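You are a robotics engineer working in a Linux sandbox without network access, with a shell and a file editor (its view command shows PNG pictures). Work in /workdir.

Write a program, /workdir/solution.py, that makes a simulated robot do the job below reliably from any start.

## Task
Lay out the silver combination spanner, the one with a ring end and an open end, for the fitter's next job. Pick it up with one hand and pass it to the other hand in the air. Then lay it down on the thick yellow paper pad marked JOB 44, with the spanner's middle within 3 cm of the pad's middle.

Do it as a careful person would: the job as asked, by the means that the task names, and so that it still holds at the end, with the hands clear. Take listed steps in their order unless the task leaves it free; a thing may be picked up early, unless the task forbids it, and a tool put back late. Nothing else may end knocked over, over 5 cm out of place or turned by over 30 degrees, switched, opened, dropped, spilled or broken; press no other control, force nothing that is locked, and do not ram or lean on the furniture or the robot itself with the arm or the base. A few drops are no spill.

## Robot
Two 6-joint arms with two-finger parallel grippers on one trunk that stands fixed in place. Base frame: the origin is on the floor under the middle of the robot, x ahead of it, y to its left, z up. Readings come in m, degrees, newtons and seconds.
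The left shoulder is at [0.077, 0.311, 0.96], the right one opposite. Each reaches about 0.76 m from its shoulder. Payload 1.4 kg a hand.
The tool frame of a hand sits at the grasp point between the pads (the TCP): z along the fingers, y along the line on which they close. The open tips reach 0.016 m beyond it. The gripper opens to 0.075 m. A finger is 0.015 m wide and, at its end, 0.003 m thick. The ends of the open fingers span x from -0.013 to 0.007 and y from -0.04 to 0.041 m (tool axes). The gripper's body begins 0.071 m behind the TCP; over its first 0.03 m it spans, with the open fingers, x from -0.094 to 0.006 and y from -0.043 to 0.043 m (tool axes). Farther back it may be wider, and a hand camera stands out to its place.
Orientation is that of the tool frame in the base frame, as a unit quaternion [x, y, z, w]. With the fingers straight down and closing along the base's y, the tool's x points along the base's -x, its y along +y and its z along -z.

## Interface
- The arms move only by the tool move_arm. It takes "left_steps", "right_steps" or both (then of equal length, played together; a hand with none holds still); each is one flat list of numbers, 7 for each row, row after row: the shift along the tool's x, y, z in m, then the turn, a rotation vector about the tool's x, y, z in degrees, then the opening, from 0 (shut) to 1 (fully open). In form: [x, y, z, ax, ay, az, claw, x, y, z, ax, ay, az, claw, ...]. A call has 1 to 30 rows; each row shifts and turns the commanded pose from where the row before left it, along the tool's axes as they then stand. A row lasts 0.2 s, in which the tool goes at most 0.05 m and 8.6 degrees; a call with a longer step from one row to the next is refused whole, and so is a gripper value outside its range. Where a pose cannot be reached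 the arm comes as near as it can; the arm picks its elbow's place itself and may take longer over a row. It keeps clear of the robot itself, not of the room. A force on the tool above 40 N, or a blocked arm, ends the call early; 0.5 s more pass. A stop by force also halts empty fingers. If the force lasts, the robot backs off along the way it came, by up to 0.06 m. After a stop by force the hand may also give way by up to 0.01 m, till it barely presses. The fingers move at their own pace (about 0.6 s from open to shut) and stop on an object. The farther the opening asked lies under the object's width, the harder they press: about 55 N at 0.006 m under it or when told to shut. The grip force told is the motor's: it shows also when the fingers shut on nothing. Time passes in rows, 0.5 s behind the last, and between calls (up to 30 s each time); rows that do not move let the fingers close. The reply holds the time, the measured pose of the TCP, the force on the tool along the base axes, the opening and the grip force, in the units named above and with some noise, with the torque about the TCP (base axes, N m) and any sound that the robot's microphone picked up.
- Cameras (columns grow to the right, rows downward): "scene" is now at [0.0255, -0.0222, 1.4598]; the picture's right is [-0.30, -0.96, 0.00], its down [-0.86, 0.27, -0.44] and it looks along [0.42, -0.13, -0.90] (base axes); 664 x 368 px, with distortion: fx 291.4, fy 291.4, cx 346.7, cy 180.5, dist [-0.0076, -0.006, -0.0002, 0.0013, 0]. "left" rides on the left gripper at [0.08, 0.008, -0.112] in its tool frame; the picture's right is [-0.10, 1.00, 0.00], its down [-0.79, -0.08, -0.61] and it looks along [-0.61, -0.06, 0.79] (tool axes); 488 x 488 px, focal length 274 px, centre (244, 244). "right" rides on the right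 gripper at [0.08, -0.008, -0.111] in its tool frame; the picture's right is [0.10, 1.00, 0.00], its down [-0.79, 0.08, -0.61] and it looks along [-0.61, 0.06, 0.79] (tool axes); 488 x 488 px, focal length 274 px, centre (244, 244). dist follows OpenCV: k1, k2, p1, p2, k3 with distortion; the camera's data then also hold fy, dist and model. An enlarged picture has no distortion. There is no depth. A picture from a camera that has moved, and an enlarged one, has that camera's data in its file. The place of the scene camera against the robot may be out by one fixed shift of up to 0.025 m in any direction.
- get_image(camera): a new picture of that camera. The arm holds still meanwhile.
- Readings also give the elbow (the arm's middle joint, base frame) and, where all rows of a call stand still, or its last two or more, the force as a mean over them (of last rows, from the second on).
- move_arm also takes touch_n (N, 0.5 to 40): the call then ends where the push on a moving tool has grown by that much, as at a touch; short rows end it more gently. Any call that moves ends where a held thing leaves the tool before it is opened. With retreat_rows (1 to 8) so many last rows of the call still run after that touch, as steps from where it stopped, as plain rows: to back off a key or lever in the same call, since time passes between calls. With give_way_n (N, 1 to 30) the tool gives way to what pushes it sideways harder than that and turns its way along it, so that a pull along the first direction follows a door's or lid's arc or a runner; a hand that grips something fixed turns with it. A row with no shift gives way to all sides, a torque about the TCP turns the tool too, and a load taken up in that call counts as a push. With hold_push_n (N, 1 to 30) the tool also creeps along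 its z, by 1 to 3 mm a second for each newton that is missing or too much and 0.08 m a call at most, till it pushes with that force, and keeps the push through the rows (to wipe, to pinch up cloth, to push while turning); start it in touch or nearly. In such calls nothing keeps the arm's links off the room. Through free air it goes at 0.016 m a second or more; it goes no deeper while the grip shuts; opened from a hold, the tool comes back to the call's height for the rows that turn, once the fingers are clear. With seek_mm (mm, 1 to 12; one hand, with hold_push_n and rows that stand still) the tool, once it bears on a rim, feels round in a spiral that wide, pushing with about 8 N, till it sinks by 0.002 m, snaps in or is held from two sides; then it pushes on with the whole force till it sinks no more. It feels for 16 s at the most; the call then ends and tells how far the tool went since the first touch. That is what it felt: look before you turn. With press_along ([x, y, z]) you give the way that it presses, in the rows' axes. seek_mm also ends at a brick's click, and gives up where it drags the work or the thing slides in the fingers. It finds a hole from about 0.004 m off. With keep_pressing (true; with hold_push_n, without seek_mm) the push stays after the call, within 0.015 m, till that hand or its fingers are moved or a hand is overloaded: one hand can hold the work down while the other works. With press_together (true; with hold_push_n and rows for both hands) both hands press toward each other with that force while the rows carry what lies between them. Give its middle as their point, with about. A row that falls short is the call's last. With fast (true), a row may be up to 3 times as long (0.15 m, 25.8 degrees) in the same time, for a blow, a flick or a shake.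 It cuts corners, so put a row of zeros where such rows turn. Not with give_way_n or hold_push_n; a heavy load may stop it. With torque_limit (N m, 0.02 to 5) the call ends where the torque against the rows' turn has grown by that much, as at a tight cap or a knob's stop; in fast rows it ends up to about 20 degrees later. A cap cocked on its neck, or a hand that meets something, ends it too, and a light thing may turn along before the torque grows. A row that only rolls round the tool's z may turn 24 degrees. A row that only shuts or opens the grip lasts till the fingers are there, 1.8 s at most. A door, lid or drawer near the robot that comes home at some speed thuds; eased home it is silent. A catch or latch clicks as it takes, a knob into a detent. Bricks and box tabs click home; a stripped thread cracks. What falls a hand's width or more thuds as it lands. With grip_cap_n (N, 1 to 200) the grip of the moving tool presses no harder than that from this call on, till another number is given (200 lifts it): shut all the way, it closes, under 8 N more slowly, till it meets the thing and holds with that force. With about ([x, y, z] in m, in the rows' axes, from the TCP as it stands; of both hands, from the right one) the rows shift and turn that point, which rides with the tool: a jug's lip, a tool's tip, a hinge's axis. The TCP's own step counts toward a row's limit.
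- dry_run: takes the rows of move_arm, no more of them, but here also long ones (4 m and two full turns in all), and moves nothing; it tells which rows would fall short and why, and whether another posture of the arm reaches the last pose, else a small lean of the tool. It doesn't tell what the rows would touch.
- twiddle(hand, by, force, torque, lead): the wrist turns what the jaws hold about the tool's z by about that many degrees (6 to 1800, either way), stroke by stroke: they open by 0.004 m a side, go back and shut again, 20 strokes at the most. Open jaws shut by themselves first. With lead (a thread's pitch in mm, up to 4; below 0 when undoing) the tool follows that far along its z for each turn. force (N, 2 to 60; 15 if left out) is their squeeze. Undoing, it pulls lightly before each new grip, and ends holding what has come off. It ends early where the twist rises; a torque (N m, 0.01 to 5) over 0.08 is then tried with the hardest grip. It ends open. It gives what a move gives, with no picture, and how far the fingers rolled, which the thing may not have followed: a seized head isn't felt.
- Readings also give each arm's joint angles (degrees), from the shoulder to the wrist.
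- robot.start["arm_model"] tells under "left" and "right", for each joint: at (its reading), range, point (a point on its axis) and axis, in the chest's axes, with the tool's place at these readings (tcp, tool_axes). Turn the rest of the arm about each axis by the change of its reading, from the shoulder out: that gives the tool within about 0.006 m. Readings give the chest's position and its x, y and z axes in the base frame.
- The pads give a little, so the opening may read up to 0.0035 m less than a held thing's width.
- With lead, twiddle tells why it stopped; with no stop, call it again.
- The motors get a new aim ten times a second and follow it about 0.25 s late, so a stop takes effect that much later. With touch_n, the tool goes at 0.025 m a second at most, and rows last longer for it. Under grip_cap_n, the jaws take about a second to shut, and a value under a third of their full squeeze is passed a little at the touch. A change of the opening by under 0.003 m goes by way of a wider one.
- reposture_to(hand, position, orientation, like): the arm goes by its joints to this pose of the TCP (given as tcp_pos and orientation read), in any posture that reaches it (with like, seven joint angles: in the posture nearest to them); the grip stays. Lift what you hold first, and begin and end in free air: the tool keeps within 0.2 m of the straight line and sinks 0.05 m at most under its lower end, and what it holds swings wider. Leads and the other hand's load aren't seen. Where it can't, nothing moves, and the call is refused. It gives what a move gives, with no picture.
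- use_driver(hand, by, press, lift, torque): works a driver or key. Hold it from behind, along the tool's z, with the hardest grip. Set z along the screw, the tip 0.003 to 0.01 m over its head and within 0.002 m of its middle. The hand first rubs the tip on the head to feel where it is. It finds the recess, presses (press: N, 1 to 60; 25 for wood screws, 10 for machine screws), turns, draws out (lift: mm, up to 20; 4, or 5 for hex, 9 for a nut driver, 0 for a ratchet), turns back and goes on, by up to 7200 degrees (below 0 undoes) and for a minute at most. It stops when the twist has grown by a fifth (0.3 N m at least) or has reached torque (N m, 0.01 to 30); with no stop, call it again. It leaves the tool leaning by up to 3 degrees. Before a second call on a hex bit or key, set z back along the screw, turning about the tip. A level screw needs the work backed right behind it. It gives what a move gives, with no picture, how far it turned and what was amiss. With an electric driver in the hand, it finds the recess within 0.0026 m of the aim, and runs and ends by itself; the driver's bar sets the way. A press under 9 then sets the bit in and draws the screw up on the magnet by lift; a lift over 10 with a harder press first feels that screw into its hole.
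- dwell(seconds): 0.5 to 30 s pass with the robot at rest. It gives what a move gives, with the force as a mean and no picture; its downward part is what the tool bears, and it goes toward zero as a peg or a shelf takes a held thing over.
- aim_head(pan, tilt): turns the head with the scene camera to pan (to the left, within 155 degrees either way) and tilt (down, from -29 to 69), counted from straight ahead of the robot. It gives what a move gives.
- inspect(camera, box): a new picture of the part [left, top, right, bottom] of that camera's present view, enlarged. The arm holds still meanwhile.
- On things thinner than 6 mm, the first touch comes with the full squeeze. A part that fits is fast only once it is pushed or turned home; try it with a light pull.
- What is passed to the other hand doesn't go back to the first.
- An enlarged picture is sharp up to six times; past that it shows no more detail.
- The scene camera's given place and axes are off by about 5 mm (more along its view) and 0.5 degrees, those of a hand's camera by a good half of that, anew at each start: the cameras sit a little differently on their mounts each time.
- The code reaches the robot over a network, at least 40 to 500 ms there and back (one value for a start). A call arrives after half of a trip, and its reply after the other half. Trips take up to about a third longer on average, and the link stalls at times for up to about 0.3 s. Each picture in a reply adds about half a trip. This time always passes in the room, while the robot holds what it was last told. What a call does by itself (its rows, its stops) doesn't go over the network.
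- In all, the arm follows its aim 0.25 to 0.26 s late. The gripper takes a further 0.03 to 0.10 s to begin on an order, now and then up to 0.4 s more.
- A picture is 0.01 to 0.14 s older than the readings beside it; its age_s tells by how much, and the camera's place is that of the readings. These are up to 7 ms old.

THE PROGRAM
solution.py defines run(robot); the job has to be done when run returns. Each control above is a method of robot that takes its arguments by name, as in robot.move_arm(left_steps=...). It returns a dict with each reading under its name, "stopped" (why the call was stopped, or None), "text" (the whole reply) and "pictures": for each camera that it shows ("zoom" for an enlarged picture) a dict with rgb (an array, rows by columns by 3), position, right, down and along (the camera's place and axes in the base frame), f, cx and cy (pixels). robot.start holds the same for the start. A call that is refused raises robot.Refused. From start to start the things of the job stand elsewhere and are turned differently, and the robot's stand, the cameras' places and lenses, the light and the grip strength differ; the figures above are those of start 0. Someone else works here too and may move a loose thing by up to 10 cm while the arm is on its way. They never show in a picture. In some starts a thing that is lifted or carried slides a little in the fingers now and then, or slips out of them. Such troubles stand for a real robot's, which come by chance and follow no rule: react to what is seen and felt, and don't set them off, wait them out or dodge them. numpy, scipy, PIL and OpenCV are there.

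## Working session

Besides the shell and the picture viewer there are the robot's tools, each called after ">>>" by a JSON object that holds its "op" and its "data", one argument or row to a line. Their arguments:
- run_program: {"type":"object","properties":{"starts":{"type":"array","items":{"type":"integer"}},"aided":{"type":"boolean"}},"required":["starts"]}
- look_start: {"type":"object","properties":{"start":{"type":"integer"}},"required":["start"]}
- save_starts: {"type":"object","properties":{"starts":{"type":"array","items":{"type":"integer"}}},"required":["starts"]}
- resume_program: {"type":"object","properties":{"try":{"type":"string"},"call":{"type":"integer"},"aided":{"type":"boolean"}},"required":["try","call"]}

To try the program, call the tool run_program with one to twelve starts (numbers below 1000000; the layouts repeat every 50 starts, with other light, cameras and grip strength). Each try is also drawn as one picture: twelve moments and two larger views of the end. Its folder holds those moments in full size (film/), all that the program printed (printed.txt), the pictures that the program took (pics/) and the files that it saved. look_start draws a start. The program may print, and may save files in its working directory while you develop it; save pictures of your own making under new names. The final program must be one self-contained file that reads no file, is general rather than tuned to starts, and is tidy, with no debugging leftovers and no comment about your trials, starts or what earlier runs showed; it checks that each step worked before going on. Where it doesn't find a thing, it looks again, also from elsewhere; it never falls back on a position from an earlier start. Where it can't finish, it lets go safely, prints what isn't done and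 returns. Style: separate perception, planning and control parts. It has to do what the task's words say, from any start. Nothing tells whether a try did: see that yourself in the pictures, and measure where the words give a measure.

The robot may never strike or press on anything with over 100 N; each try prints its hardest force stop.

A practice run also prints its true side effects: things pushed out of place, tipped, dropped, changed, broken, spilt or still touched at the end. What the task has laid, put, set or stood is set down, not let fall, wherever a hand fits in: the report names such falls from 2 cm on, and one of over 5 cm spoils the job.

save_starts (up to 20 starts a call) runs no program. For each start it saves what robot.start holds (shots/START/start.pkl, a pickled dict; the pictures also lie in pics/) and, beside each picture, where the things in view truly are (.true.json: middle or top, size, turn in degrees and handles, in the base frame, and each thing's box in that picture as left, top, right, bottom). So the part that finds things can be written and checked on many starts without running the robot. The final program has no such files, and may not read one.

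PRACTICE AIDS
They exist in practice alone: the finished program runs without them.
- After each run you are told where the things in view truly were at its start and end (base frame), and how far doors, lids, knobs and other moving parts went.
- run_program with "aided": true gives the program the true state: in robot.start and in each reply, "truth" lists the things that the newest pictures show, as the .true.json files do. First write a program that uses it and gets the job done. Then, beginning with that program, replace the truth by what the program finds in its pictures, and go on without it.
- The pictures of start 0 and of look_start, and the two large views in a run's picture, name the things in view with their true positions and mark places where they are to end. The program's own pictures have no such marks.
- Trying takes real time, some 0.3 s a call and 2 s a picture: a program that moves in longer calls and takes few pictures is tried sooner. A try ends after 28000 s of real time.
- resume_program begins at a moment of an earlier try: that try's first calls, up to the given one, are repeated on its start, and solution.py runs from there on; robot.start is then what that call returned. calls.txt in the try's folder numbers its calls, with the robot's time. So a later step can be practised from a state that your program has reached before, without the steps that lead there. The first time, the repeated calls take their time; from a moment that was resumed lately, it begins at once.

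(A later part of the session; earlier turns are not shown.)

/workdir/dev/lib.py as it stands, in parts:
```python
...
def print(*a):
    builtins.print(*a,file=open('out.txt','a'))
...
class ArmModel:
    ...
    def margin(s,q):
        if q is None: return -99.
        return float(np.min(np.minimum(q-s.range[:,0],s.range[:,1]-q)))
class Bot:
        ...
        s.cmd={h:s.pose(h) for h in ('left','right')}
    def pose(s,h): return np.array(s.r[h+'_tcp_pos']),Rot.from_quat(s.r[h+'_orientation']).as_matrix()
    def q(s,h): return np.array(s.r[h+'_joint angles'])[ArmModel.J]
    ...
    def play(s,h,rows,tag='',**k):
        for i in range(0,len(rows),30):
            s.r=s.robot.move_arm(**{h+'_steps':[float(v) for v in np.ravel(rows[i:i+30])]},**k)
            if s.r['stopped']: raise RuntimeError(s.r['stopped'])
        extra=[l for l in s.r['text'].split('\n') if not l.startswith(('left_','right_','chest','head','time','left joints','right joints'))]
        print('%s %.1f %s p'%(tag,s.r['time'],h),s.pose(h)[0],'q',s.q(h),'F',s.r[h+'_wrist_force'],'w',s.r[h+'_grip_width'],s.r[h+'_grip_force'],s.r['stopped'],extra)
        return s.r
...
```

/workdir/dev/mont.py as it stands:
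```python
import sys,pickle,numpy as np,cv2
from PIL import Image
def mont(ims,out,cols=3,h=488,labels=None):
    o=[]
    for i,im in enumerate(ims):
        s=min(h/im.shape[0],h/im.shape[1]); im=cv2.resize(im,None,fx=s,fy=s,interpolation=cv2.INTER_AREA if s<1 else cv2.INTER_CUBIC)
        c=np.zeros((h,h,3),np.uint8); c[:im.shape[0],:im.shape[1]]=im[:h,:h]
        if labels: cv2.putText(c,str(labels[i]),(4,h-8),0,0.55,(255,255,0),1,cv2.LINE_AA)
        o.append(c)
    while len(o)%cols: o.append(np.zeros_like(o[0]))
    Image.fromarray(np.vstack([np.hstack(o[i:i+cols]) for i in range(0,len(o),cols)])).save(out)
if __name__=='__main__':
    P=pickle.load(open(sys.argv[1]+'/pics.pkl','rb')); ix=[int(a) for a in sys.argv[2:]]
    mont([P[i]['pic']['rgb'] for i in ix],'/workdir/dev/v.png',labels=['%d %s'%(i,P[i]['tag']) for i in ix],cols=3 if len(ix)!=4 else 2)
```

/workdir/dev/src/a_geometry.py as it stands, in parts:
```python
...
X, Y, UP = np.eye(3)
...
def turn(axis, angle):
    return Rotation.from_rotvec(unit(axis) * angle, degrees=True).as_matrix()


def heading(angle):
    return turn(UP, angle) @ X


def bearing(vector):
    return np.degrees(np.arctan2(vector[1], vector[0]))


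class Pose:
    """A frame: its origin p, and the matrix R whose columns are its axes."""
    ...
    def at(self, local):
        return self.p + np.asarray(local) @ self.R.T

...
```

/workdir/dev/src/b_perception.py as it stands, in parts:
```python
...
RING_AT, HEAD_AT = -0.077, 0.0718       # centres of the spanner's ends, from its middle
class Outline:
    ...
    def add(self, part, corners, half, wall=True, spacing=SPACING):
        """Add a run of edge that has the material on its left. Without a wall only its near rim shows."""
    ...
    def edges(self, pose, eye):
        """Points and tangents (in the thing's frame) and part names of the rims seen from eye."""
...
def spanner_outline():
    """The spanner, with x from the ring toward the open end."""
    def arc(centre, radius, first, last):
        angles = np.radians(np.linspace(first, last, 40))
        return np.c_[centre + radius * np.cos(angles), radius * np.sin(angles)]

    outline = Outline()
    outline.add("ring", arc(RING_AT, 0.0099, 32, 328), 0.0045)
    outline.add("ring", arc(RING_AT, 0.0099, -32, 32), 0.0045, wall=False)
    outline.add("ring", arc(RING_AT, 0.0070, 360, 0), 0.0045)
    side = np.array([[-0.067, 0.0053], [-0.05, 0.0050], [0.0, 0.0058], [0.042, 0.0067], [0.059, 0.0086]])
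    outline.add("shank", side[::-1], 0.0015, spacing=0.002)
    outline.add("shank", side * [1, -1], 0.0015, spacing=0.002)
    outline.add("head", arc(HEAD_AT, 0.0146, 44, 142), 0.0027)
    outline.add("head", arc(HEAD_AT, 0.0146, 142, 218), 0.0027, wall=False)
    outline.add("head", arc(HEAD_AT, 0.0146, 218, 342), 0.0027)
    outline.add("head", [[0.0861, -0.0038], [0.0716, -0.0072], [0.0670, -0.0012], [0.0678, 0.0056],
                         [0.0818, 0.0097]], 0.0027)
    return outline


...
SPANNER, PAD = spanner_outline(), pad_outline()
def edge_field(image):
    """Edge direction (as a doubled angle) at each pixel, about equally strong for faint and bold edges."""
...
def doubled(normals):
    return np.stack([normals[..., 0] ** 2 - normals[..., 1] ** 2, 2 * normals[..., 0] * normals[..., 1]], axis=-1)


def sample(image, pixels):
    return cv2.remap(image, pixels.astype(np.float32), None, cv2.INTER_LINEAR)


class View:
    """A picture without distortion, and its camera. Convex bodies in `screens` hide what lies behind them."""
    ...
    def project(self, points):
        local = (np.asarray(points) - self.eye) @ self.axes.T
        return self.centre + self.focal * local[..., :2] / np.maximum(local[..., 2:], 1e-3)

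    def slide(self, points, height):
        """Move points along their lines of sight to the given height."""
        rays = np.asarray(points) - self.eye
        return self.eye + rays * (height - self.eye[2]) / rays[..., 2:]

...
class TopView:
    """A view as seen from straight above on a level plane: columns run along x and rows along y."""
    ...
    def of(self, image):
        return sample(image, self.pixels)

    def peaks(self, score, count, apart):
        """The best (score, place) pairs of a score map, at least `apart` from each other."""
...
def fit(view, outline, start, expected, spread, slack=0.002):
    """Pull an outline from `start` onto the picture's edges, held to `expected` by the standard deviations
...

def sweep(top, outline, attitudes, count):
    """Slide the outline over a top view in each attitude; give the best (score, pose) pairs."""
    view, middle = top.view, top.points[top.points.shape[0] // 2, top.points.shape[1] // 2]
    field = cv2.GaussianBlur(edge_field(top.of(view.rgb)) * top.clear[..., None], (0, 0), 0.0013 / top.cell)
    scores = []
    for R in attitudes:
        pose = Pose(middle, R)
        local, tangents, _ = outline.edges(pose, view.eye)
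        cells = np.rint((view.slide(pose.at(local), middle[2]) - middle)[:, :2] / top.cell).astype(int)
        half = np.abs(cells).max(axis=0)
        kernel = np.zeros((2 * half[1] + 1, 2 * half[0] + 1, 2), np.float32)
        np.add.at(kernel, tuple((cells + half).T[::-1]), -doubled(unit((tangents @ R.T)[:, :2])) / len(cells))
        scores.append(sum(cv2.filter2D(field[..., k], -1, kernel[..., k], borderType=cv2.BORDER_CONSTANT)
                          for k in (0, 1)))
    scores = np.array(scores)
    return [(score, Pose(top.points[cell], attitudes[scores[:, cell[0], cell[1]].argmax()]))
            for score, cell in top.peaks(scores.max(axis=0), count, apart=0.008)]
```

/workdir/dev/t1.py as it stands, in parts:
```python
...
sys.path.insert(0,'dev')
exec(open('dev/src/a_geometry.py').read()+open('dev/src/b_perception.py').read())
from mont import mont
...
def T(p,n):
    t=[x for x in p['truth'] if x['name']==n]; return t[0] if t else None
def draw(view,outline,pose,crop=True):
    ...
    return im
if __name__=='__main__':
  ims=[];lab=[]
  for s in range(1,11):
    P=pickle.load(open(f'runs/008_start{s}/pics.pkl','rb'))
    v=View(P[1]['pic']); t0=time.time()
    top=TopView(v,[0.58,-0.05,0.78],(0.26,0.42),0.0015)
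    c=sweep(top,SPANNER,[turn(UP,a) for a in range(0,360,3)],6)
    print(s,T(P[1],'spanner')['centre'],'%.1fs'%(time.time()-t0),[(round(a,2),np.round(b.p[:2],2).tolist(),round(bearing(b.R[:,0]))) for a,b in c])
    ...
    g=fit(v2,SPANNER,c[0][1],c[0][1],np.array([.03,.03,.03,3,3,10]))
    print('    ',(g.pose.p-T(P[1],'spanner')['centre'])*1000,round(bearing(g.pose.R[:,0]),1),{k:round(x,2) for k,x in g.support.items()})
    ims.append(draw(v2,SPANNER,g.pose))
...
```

View /workdir/dev/v.png

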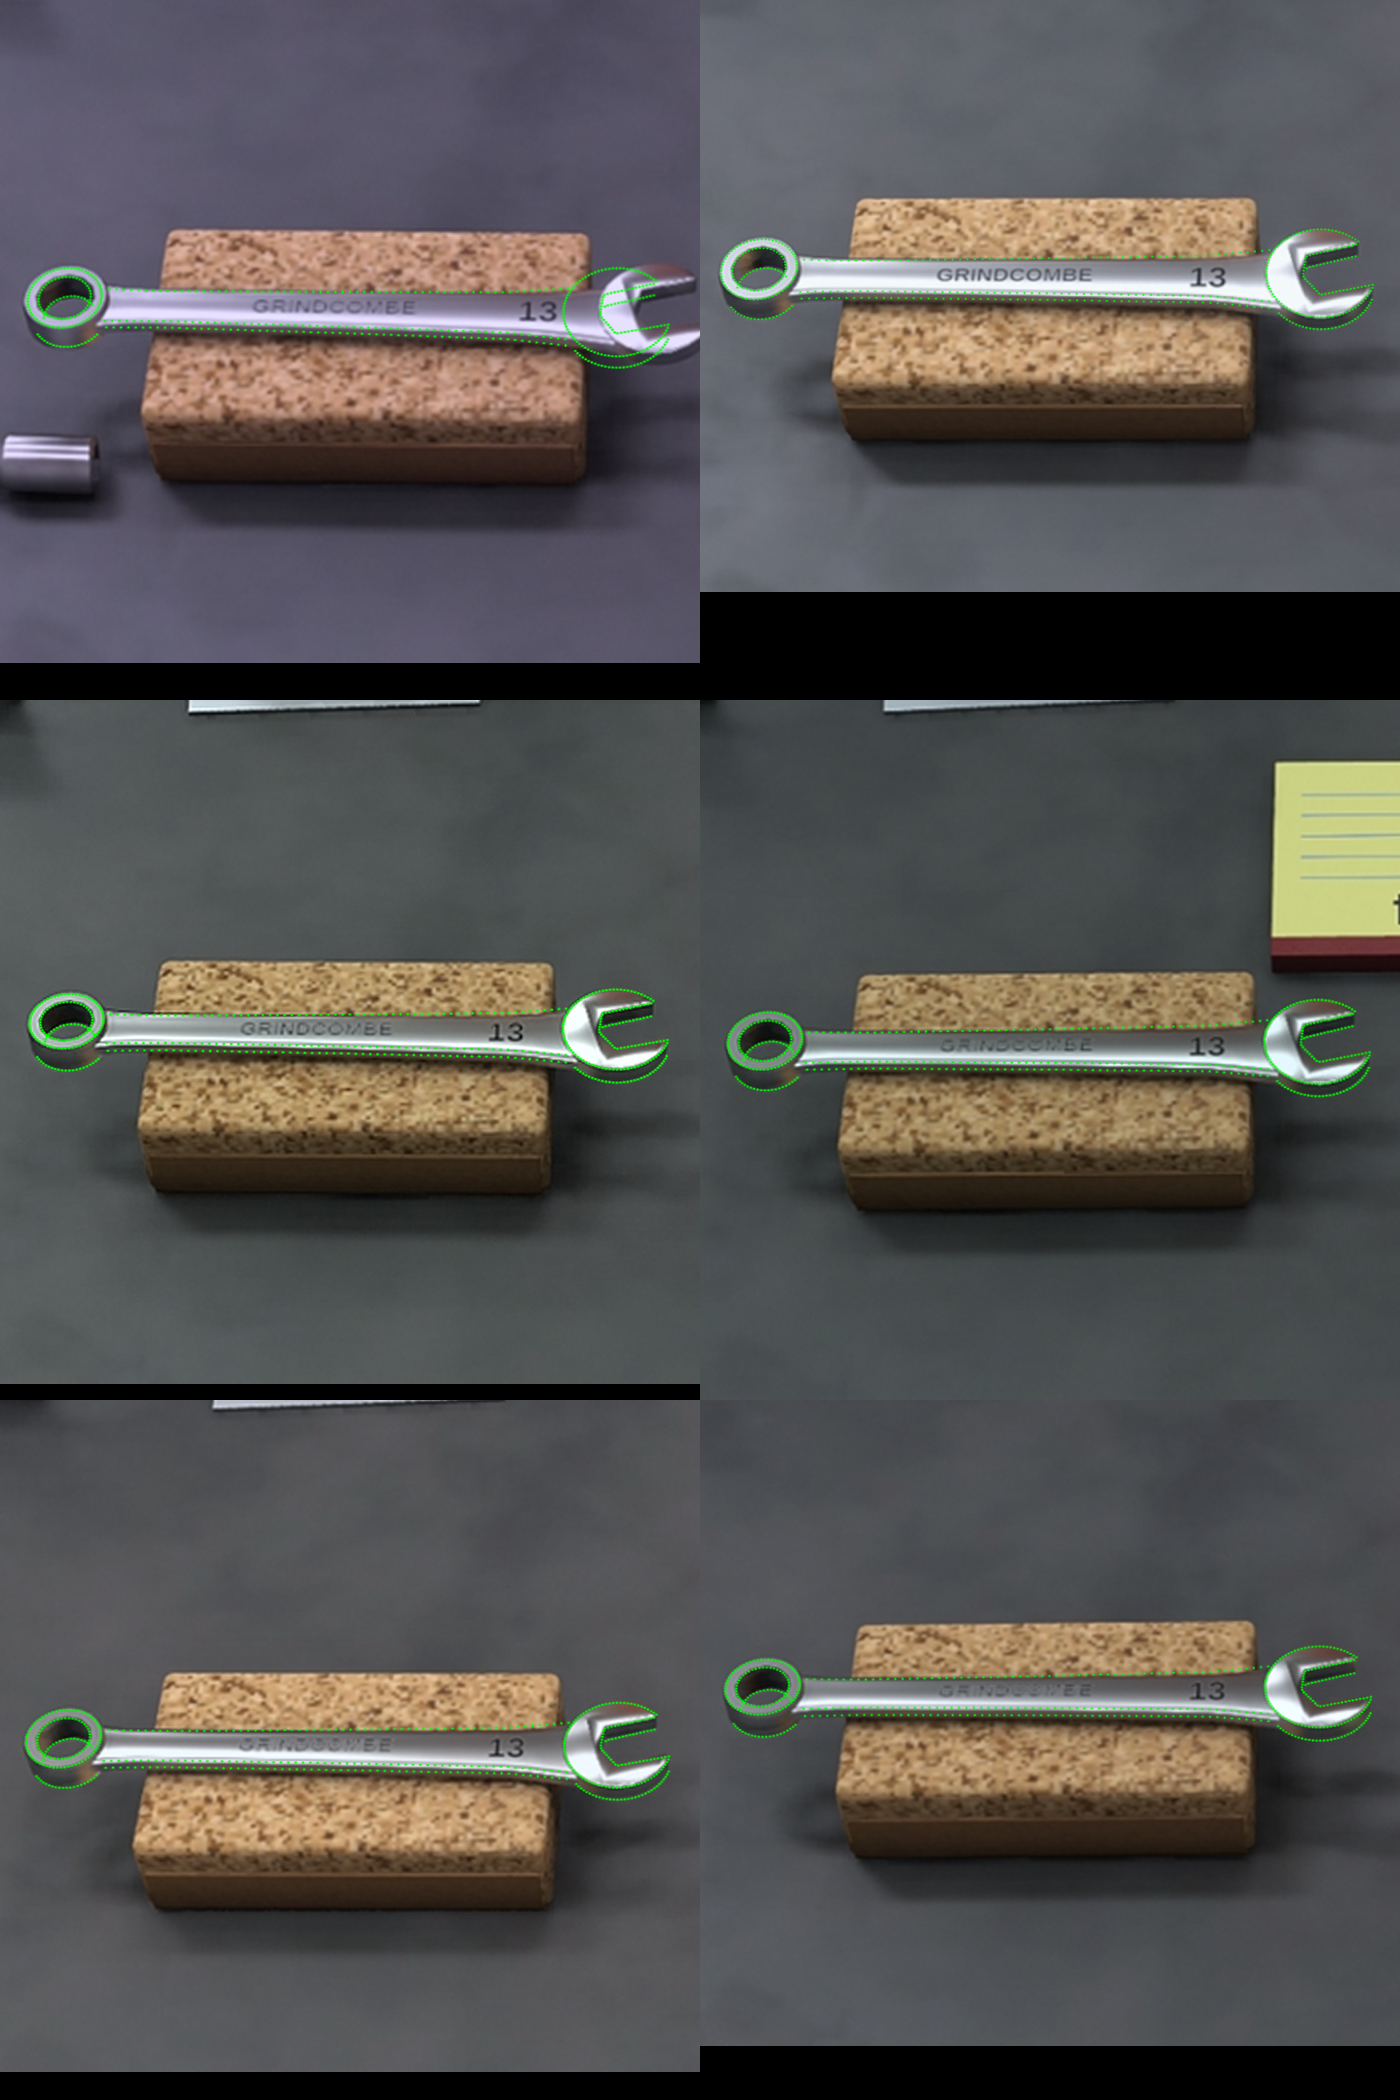

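```bash
cd /workdir; python3 - <<'E'
s=open('dev/src/b_perception.py').read()
i=s.index('def sweep(')
s=s[:i]+'''def spanner_candidates(top, yaws, heights, count):
    """Slide the spanner's ring, shank and head over a top view; give the poses where all three agree best."""
    view, middle = top.view, top.points[top.points.shape[0] // 2, top.points.shape[1] // 2]
    field = cv2.GaussianBlur(edge_field(top.of(view.rgb)) * top.clear[..., None], (0, 0), 0.001 / top.cell)
    size = field.shape[1::-1]

    def agreement(pose, part, anchor):
        local, tangents, parts = SPANNER.edges(pose, view.eye)
        points = view.slide(pose.at(local[parts == part] - anchor * X), middle[2])
        cells = np.rint((points - middle)[:, :2] / top.cell).astype(int)
        half = np.abs(cells).max(axis=0)
        kernel = np.zeros((2 * half[1] + 1, 2 * half[0] + 1, 2), np.float32)
        np.add.at(kernel, tuple((cells + half).T[::-1]), -doubled(tangents[parts == part] @ pose.R.T) / len(cells))
        total = sum(cv2.filter2D(field[..., k], -1, kernel[..., k], borderType=cv2.BORDER_CONSTANT) for k in (0, 1))
        return np.sqrt(np.maximum(total, 0))

    def seen_from(scores, offset):
        return cv2.warpAffine(scores, np.c_[np.eye(2), -offset[:2] / top.cell], size)

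    best, choice, options = np.zeros(size[::-1], np.float32), np.zeros(size[::-1], int), []
    ring = agreement(Pose(middle, np.eye(3)), "ring", RING_AT)
    for yaw in yaws:
        shank = agreement(Pose(middle, turn(UP, yaw)), "shank", 0.0)
        for attitude in (turn(UP, yaw), turn(UP, yaw) @ turn(X, 180)):
            head = agreement(Pose(middle, attitude), "head", HEAD_AT)
            for height in heights:
                along = heading(yaw) * (view.eye[2] - middle[2]) / (view.eye[2] - height)
                score = shank + seen_from(ring, RING_AT * along) + seen_from(head, HEAD_AT * along)
                choice[score > best] = len(options)
                best = np.maximum(best, score)
                options.append((height, attitude))
    return [(score, Pose(view.slide(top.points[cell], options[choice[cell]][0]), options[choice[cell]][1]))
            for score, cell in top.peaks(best, count, apart=0.006)]


'''
s=s.replace('0.0015, spacing=0.002','0.002, spacing=0.002')
open('dev/src/b_perception.py','w').write(s)
s=open('dev/t1.py').read()
s=s.replace("(0.26,0.42),0.0015)","(0.26,0.42),0.0017)").replace("c=sweep(top,SPANNER,[turn(UP,a) for a in range(0,360,3)],6)","c=spanner_candidates(top,range(0,360,3),[0.755,0.78,0.805],5)").replace("{k:round(x,2) for k,x in g.support.items()}","np.array(list(g.support.values()))*100")
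open('dev/t1.py','w').write(s)
E
python3 dev/t1.py
```

```text
1 [0.58, 0.1, 0.792] 11.1s [(1.96, [0.59, 0.1], -90), (1.65, [0.61, 0.11], -90), (1.56, [0.63, 0.1], -90), (1.51, [0.74, -0.19], 90), (1.5, [0.53, 0.1], 87)]
     [ 5.4 -2.1 18.2] -88.8 [80.4 94.6 80.2]
2 [0.53, 0.1, 0.792] 11.2s [(2.06, [0.53, 0.1], -90), (1.7, [0.55, 0.11], -90), (1.54, [0.73, -0.16], -87), (1.53, [0.73, -0.2], 93), (1.5, [0.68, -0.18], 93)]
     [5.2 3.3 2.7] -88.5 [82.6 95.3 83.1]
3 [0.63, 0.1, 0.792] 12.2s [(1.98, [0.64, 0.09], -90), (1.7, [0.66, 0.1], -90), (1.53, [0.64, 0.09], -90), (1.5, [0.84, -0.18], -90), (1.49, [0.68, 0.09], -90)]
     [13.  -6.2  7.3] -88.7 [79.6 93.4 77.5]
4 [0.58, 0.1, 0.792] 11.2s [(1.95, [0.57, 0.09], -90), (1.67, [0.62, 0.1], -87), (1.63, [0.58, 0.09], -90), (1.53, [0.59, 0.09], -81), (1.48, [0.78, -0.22], 93)]
     [ -0.8 -11.    5.3] -88.2 [79.  94.3 77.9]
5 [0.58, 0.15, 0.792] 10.4s [(1.96, [0.56, 0.15], -90), (1.61, [0.58, 0.16], -90), (1.57, [0.56, 0.15], -90), (1.55, [0.55, 0.15], -99), (1.53, [0.76, -0.12], -87)]
     [-14.9  -4.    4.9] -88.5 [80.3 93.  76. ]
6 [0.63, 0.1, 0.792] 11.1s [(1.98, [0.63, 0.1], -90), (1.63, [0.68, 0.12], -87), (1.62, [0.64, 0.1], -90), (1.48, [0.84, -0.16], -87), (1.48, [0.63, 0.1], -90)]
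     [13.7  2.1  2.9] -88.1 [78.2 94.4 78.9]
7 [0.58, 0.05, 0.792] 11.0s [(1.86, [0.59, 0.05], -90), (1.6, [0.57, 0.04], -90), (1.59, [0.61, 0.05], -87), (1.52, [0.39, -0.17], -90), (1.51, [0.57, 0.04], -90)]
     [-0.7 -5.9 -1.4] -87.8 [79.5 93.2 75.4]
8 [0.53, 0.1, 0.792] 10.1s [(1.95, [0.52, 0.09], -90), (1.66, [0.52, 0.09], -90), (1.61, [0.54, 0.1], -87), (1.55, [0.7, -0.17], -87), (1.49, [0.68, -0.2], 93)]
     [-10.7  -9.5  12.4] -88.1 [79.6 95.  79.3]
9 [0.58, 0.15, 0.792] 10.4s [(2.09, [0.58, 0.15], -90), (1.69, [0.58, 0.15], -90), (1.63, [0.6, 0.16], -90), (1.5, [0.78, -0.12], -87), (1.49, [0.58, 0.14], -90)]
     [ 2.5 -2.6  5.1] -88.3 [81.7 94.1 73.5]
10 [0.63, 0.1, 0.792] 9.8s [(2.02, [0.63, 0.1], -90), (1.62, [0.66, 0.11], -87), (1.5, [0.64, 0.1], -90), (1.49, [0.62, 0.1], -99), (1.47, [0.68, 0.1], -87)]
     [ 1.5  0.2 15.7] -87.9 [80.1 91.6 76.5]
```

```bash
cd /workdir; cat >> dev/src/b_perception.py <<'E'
def gripper_screens(tool, width):
    """The two fingers and the body of a gripper, each as the corners of a convex body, with some margin."""
    def slab(xs, ys, z):
        return [(x, y, z) for x in xs for y in ys]

    bodies = [slab((-0.094, 0.012), (-0.07, 0.07), -0.06) + slab((-0.094, 0.012), (-0.07, 0.07), -0.1)]
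    for side in (1, -1):
        bodies.append(slab((-0.003, 0.009), side * (width / 2 + np.array([-0.001, 0.006])), 0.019)
                      + slab((-0.07, 0.009), side * (width / 2 + np.array([-0.001, 0.027])), -0.06))
    return [tool.at(body) for body in bodies]


E
cat > dev/t2.py <<'E'
exec(open('dev/t1.py').read().split("if __name__")[0])
def tool(r,h): return Pose(r[h+'_tcp_pos'],Rotation.from_quat(r[h+'_orientation']).as_matrix())
def ang(P): return np.array([bearing(P.R[:,0]),np.degrees(np.arcsin(P.R[2,0])),np.degrees(np.arcsin(P.R[2,1]))])
ims=[];lab=[]
for s in map(int,sys.argv[2:]):
    P=pickle.load(open(f'runs/008_start{s}/pics.pkl','rb')); print('start',s)
    for i,p in enumerate(P):
        if p['cam']=='scene' or p['tag'] not in sys.argv[1].split(','): continue
        t=T(p,'spanner')
        if not t: continue
        h=p['cam']; v=View(p['pic'],gripper_screens(tool(p['r'],h),p['r'][h+'_grip_width']))
        t0=time.time(); c0=np.array(t['centre'])
        top=TopView(v,c0,(0.06,0.12),0.001)
        c=spanner_candidates(top,t['yaw']+np.arange(-10,11,2),c0[2]+np.arange(-0.015,0.016,0.005),4)
        G=[fit(v,SPANNER,b,Pose(c0,b.R),np.array([.015,.015,.008,4,4,10])) for a,b in c]
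        g=max(G,key=lambda g:g.score)
        print('  %2d %5s %-9s'%(i,h,p['tag']),'%.1fs'%(time.time()-t0),[round(a,2) for a,b in c],np.array([x.score for x in G])*100,'d',(g.pose.p-c0)*1000,ang(g.pose)-[t['yaw'],0,0],t['tilt'],'flip' if g.pose.R[2,2]<0 else '',np.array(list(g.support.values()))*100,np.array(list(g.shown.values()))*100)
        im=v.rgb; v.rgb=im*(0.75+0.25*v.clear[...,None])+40*(1-v.clear[...,None])*[0,0,1]
        ims.append(draw(v,SPANNER,g.pose));lab.append('%d %s'%(s,p['tag']))
mont(ims[:20],'dev/v.png',cols=5,h=380,labels=lab)
E
python3 dev/t2.py hover,pre,far,near 2 5 6 7 8 10
```

```text
start 2
   3  left hover     0.7s [2.22, 1.7, 1.7, 1.63] [86.4 69.9 69.5 65.6] d [-0.7 -2.9  6.3] [ 0.3 -1.5  1.7] 2  [76.2 89.  94. ] [100. 100. 100.]
   5  left pre       0.6s [1.34, 1.34, 1.31, 1.17] [54.3 54.3 54.3 47. ] d [ -0.    4.2 -11.5] [0.2 0.7 2.5] 2  [ 0.  75.3 97.5] [  0.  100.   89.8]
  11 right far       0.6s [1.34, 1.32, 1.18, 1.15] [55.3 55.3 55.3 28.2] d [ 3.3  1.5 -6.9] [-0.2 -2.7 -0.2] 3  [86.3  0.  99.9] [100.    0.   79.7]
  12 right near      0.6s [1.28, 1.27, 1.25, 1.25] [42.4 53.8 38.5 53.8] d [ 3.6 -0.  -5. ] [-0.6 -1.8 -0.8] 3  [75.5  0.  92.4] [100.   0.  93.]
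start 5
   3  left hover     0.6s [2.12, 1.71, 1.63, 1.59] [86.3 68.  79.9 65.6] d [-5.7 -6.4 -3.1] [-1.7 -2.5 -0.1] 2  [75.5 91.7 91.8] [100. 100. 100.]
   5  left pre       0.6s [1.34, 1.33, 1.16, 1.15] [58.2 58.2 58.3 58.2] d [ 0.2 -2.3 -7.7] [-2.4 -5.7 -1.1] 2  [  0.   90.6 100. ] [  0.  100.   84.4]
  11 right far       0.6s [1.35, 1.31, 1.19, 1.15] [54.5 55.1 35.  26.8] d [-4.   5.  -6.2] [ 2.6  0.5 -0.6] 1  [88.2  0.  98.9] [100.    0.   78.1]
  12 right near      0.7s [1.32, 1.29, 1.22, 1.2] [55.7 55.7 55.7 42.5] d [ -4.6   5.3 -10.5] [ 2.4 -2.5 -1.3] 1  [ 74.   0. 100.] [100.   0.  93.]
start 6
   3  left hover     0.7s [2.18, 1.72, 1.65, 1.64] [83.9 71.2 83.8 69.7] d [ 3.5 -1.7  7.6] [ 0.2 -0.9  0.6] 2  [73.7 83.7 94.3] [100. 100. 100.]
   5  left pre       0.7s [1.27, 1.25, 1.23, 1.08] [55.  55.1 55.1 45.5] d [ 5.1  7.1 -4.1] [ 0.2 -4.4  3. ] 2  [ 0.  73.9 99.7] [  0.  100.   91.6]
  11 right far       0.6s [1.15, 1.14, 1.13, 1.08] [48.9 48.9 30.8 34. ] d [-3.4  2.5  5.7] [ 2.7 -2.4  0.1] 8  [75.9  0.  96.4] [100.    0.   73.4]
  12 right near      0.6s [1.24, 1.18, 1.15, 1.11] [45.2 32.5 41.4 33.1] d [ -1.8 -21.1   1.8] [ 3.3  2.7 -1. ] 8 flip [30.7 35.  79.8] [100.   71.4 100. ]
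start 7
   3  left hover     0.7s [2.16, 1.66, 1.65, 1.64] [83.1 69.6 66.7 66.6] d [ 1.1 -0.8  6.6] [ 0.3 -1.3  0.4] 2  [73.8 85.1 90.5] [100. 100. 100.]
   5  left pre       0.6s [1.35, 1.34, 1.29, 1.09] [54.8 54.9 54.8 47.4] d [ 2.1  6.2 -9.6] [-0.4 -0.2 -2.3] 2  [ 0.  77.1 97.5] [  0.  100.   89.8]
  11 right far       0.6s [1.42, 1.39, 1.21, 1.19] [53.4 53.4 53.4 44.4] d [-4.8  0.9  0.8] [ 0.2 -0.8 -0.6] 2  [85.4  0.  96.8] [100.    0.   77.3]
  12 right near      0.6s [1.29, 1.27, 1.26, 1.17] [52.3 52.3 36.8 37.3] d [-4.  -0.7  2. ] [-0.8  3.6  0.5] 2  [64.3  0.  99.8] [100.   0.  93.]
start 8
   3  left hover     0.6s [1.96, 1.65, 1.57, 1.54] [84.6 67.1 65.3 77.9] d [-2.4 -5.1 -3.8] [-2.7 -1.4  1.6] 2  [75.3 89.7 88.7] [100. 100. 100.]
   5  left pre       0.6s [1.26, 1.25, 1.24, 1.1] [58.1 58.1 58.1 39.7] d [ -3.9   1.6 -11.5] [-3.4 -5.2 -1.4] 2  [  0.   86.7 100. ] [  0.  100.   87.5]
  11 right far       0.6s [1.34, 1.33, 1.22, 1.13] [54.4 53.9 53.9 31.1] d [-9.7  4.4 -9.8] [ 5.6 -1.  -0.4] 1  [87.2  0.  99.2] [100.    0.   76.6]
  12 right near      0.6s [1.27, 1.25, 1.24, 1.22] [52.8 35.9 31.5 52.7] d [ -6.8   6.1 -12.4] [ 5.  -2.4 -1. ] 1  [67.4  0.  99.7] [100.    0.   91.4]
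start 10
   3  left hover     0.7s [2.06, 1.7, 1.6, 1.59] [83.8 66.1 83.7 67.4] d [-3.6 -0.3  0.4] [-0.1 -2.8 -0. ] 2  [73.9 86.  91.4] [100. 100. 100.]
   5  left pre       0.7s [1.16, 1.15, 1.14, 1.04] [51.7 51.4 52.1 34.6] d [-1.7  3.4 -6.5] [ 0.3 -5.6 -2.1] 2  [ 0.  78.9 99.7] [ 0.  86.3 88.3]
  11 right far       0.7s [1.22, 1.19, 1.18, 1.1] [48.2 42.4 48.2 43.9] d [ -2.5   4.1 -10.5] [-1.4 -0.2 -0.1] 14  [ 62.5   0.  100. ] [100.   0.  82.]
  12 right near      0.7s [1.25, 1.23, 1.13, 1.09] [53.4 53.4 35.1 35.1] d [-5.7  4.9 -4.3] [ 0.6 -3.2  0.6] 14  [80.4  0.  88.9] [100.    0.   89.8]
```

View /workdir/dev/v.png

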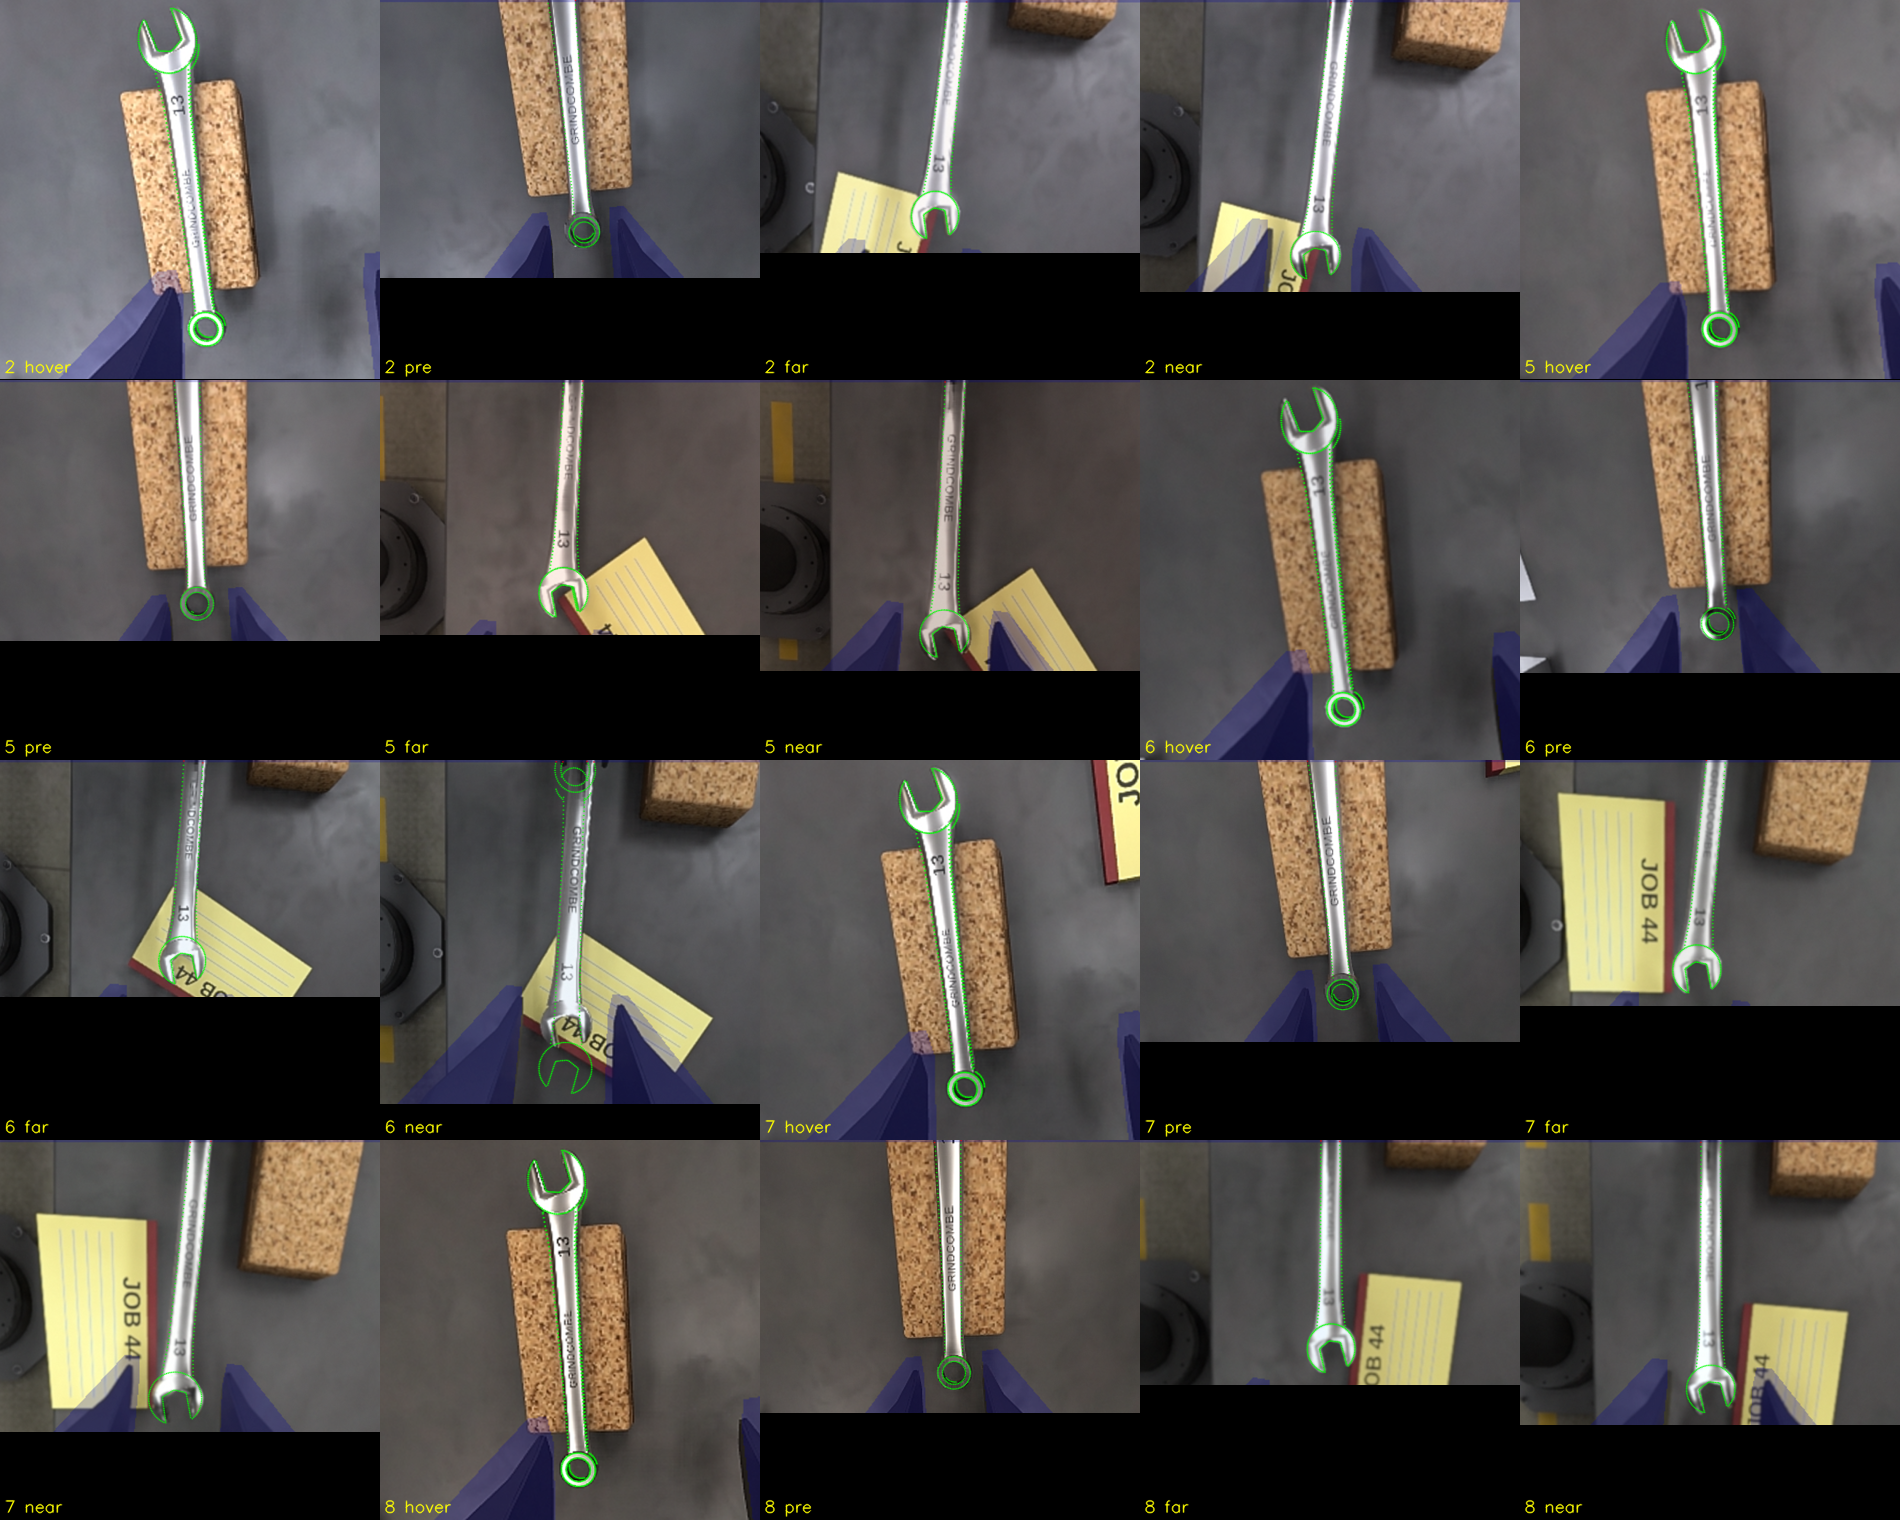

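```bash
cd /workdir; cat > dev/t3.py <<'E'
exec(open('dev/t1.py').read().split("if __name__")[0])
from PIL import Image
def tool(r,h): return Pose(r[h+'_tcp_pos'],Rotation.from_quat(r[h+'_orientation']).as_matrix())
rows=[]
for idx,hgt in ((3,0.0045),(3,0.0027),(2,0.0045),(2,0.0027)):
  acc=0;n=0
  for s in range(1,11):
    P=pickle.load(open(f'runs/008_start{s}/pics.pkl','rb')); p=P[idx]; t=T(p,'spanner'); v=View(p['pic']); c0=np.array(t['centre'])
    top=TopView(v,c0,(0.06,0.12),0.001)
    c=spanner_candidates(top,t['yaw']+np.arange(-6,7,2),c0[2]+np.arange(-0.015,0.016,0.005)*(1 if idx==3 else 2),1)
    g=fit(v,SPANNER,c[0][1],Pose(c0,c[0][1].R),np.array([.03,.03,.03,2,2 if idx==2 else 15,10]))
    if hgt==0.0045 and idx==3: print(s,(g.pose.p-c0)*1000,'tilt',np.degrees(np.arcsin(g.pose.R[2,0])).round(1))
    k=10000; A,B=np.meshgrid(np.arange(-.095,.095,1/k),np.arange(.02,-.02,-1/k))
    px=v.project(g.pose.at(np.dstack([A,B,A*0+hgt])))
    m=np.linalg.norm(v.field,axis=2); acc=acc+sample(m,px); n+=1
  im=np.clip(acc/n*300,0,255).astype(np.uint8); im=np.dstack([im]*3)
  for q in SPANNER.points: cv2.circle(im,(int(round((q[0]+.095)*k)),int(round((.02-q[1])*k))),1,(255,0,0),-1)
  rows.append(im)
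Image.fromarray(np.vstack(rows)).save('dev/v.png')
E
python3 dev/t3.py
```

```text
1 [-2.6 -5.   0.7] tilt -2.7
2 [-0.8 -3.1  6.6] tilt -2.1
3 [ -2.    1.5 -10.1] tilt -5.7
4 [-1.4 -3.2  4.6] tilt -2.3
5 [-5.8 -6.6 -2.8] tilt -3.3
6 [ 3.4 -1.9  7.9] tilt -1.4
7 [ 1. -1.  7.] tilt -2.0
8 [-2.4 -5.1 -3.9] tilt -1.6
9 [ 2.6 -2.9  5.2] tilt -2.8
10 [-3.7 -0.6  0.9] tilt -3.7
```

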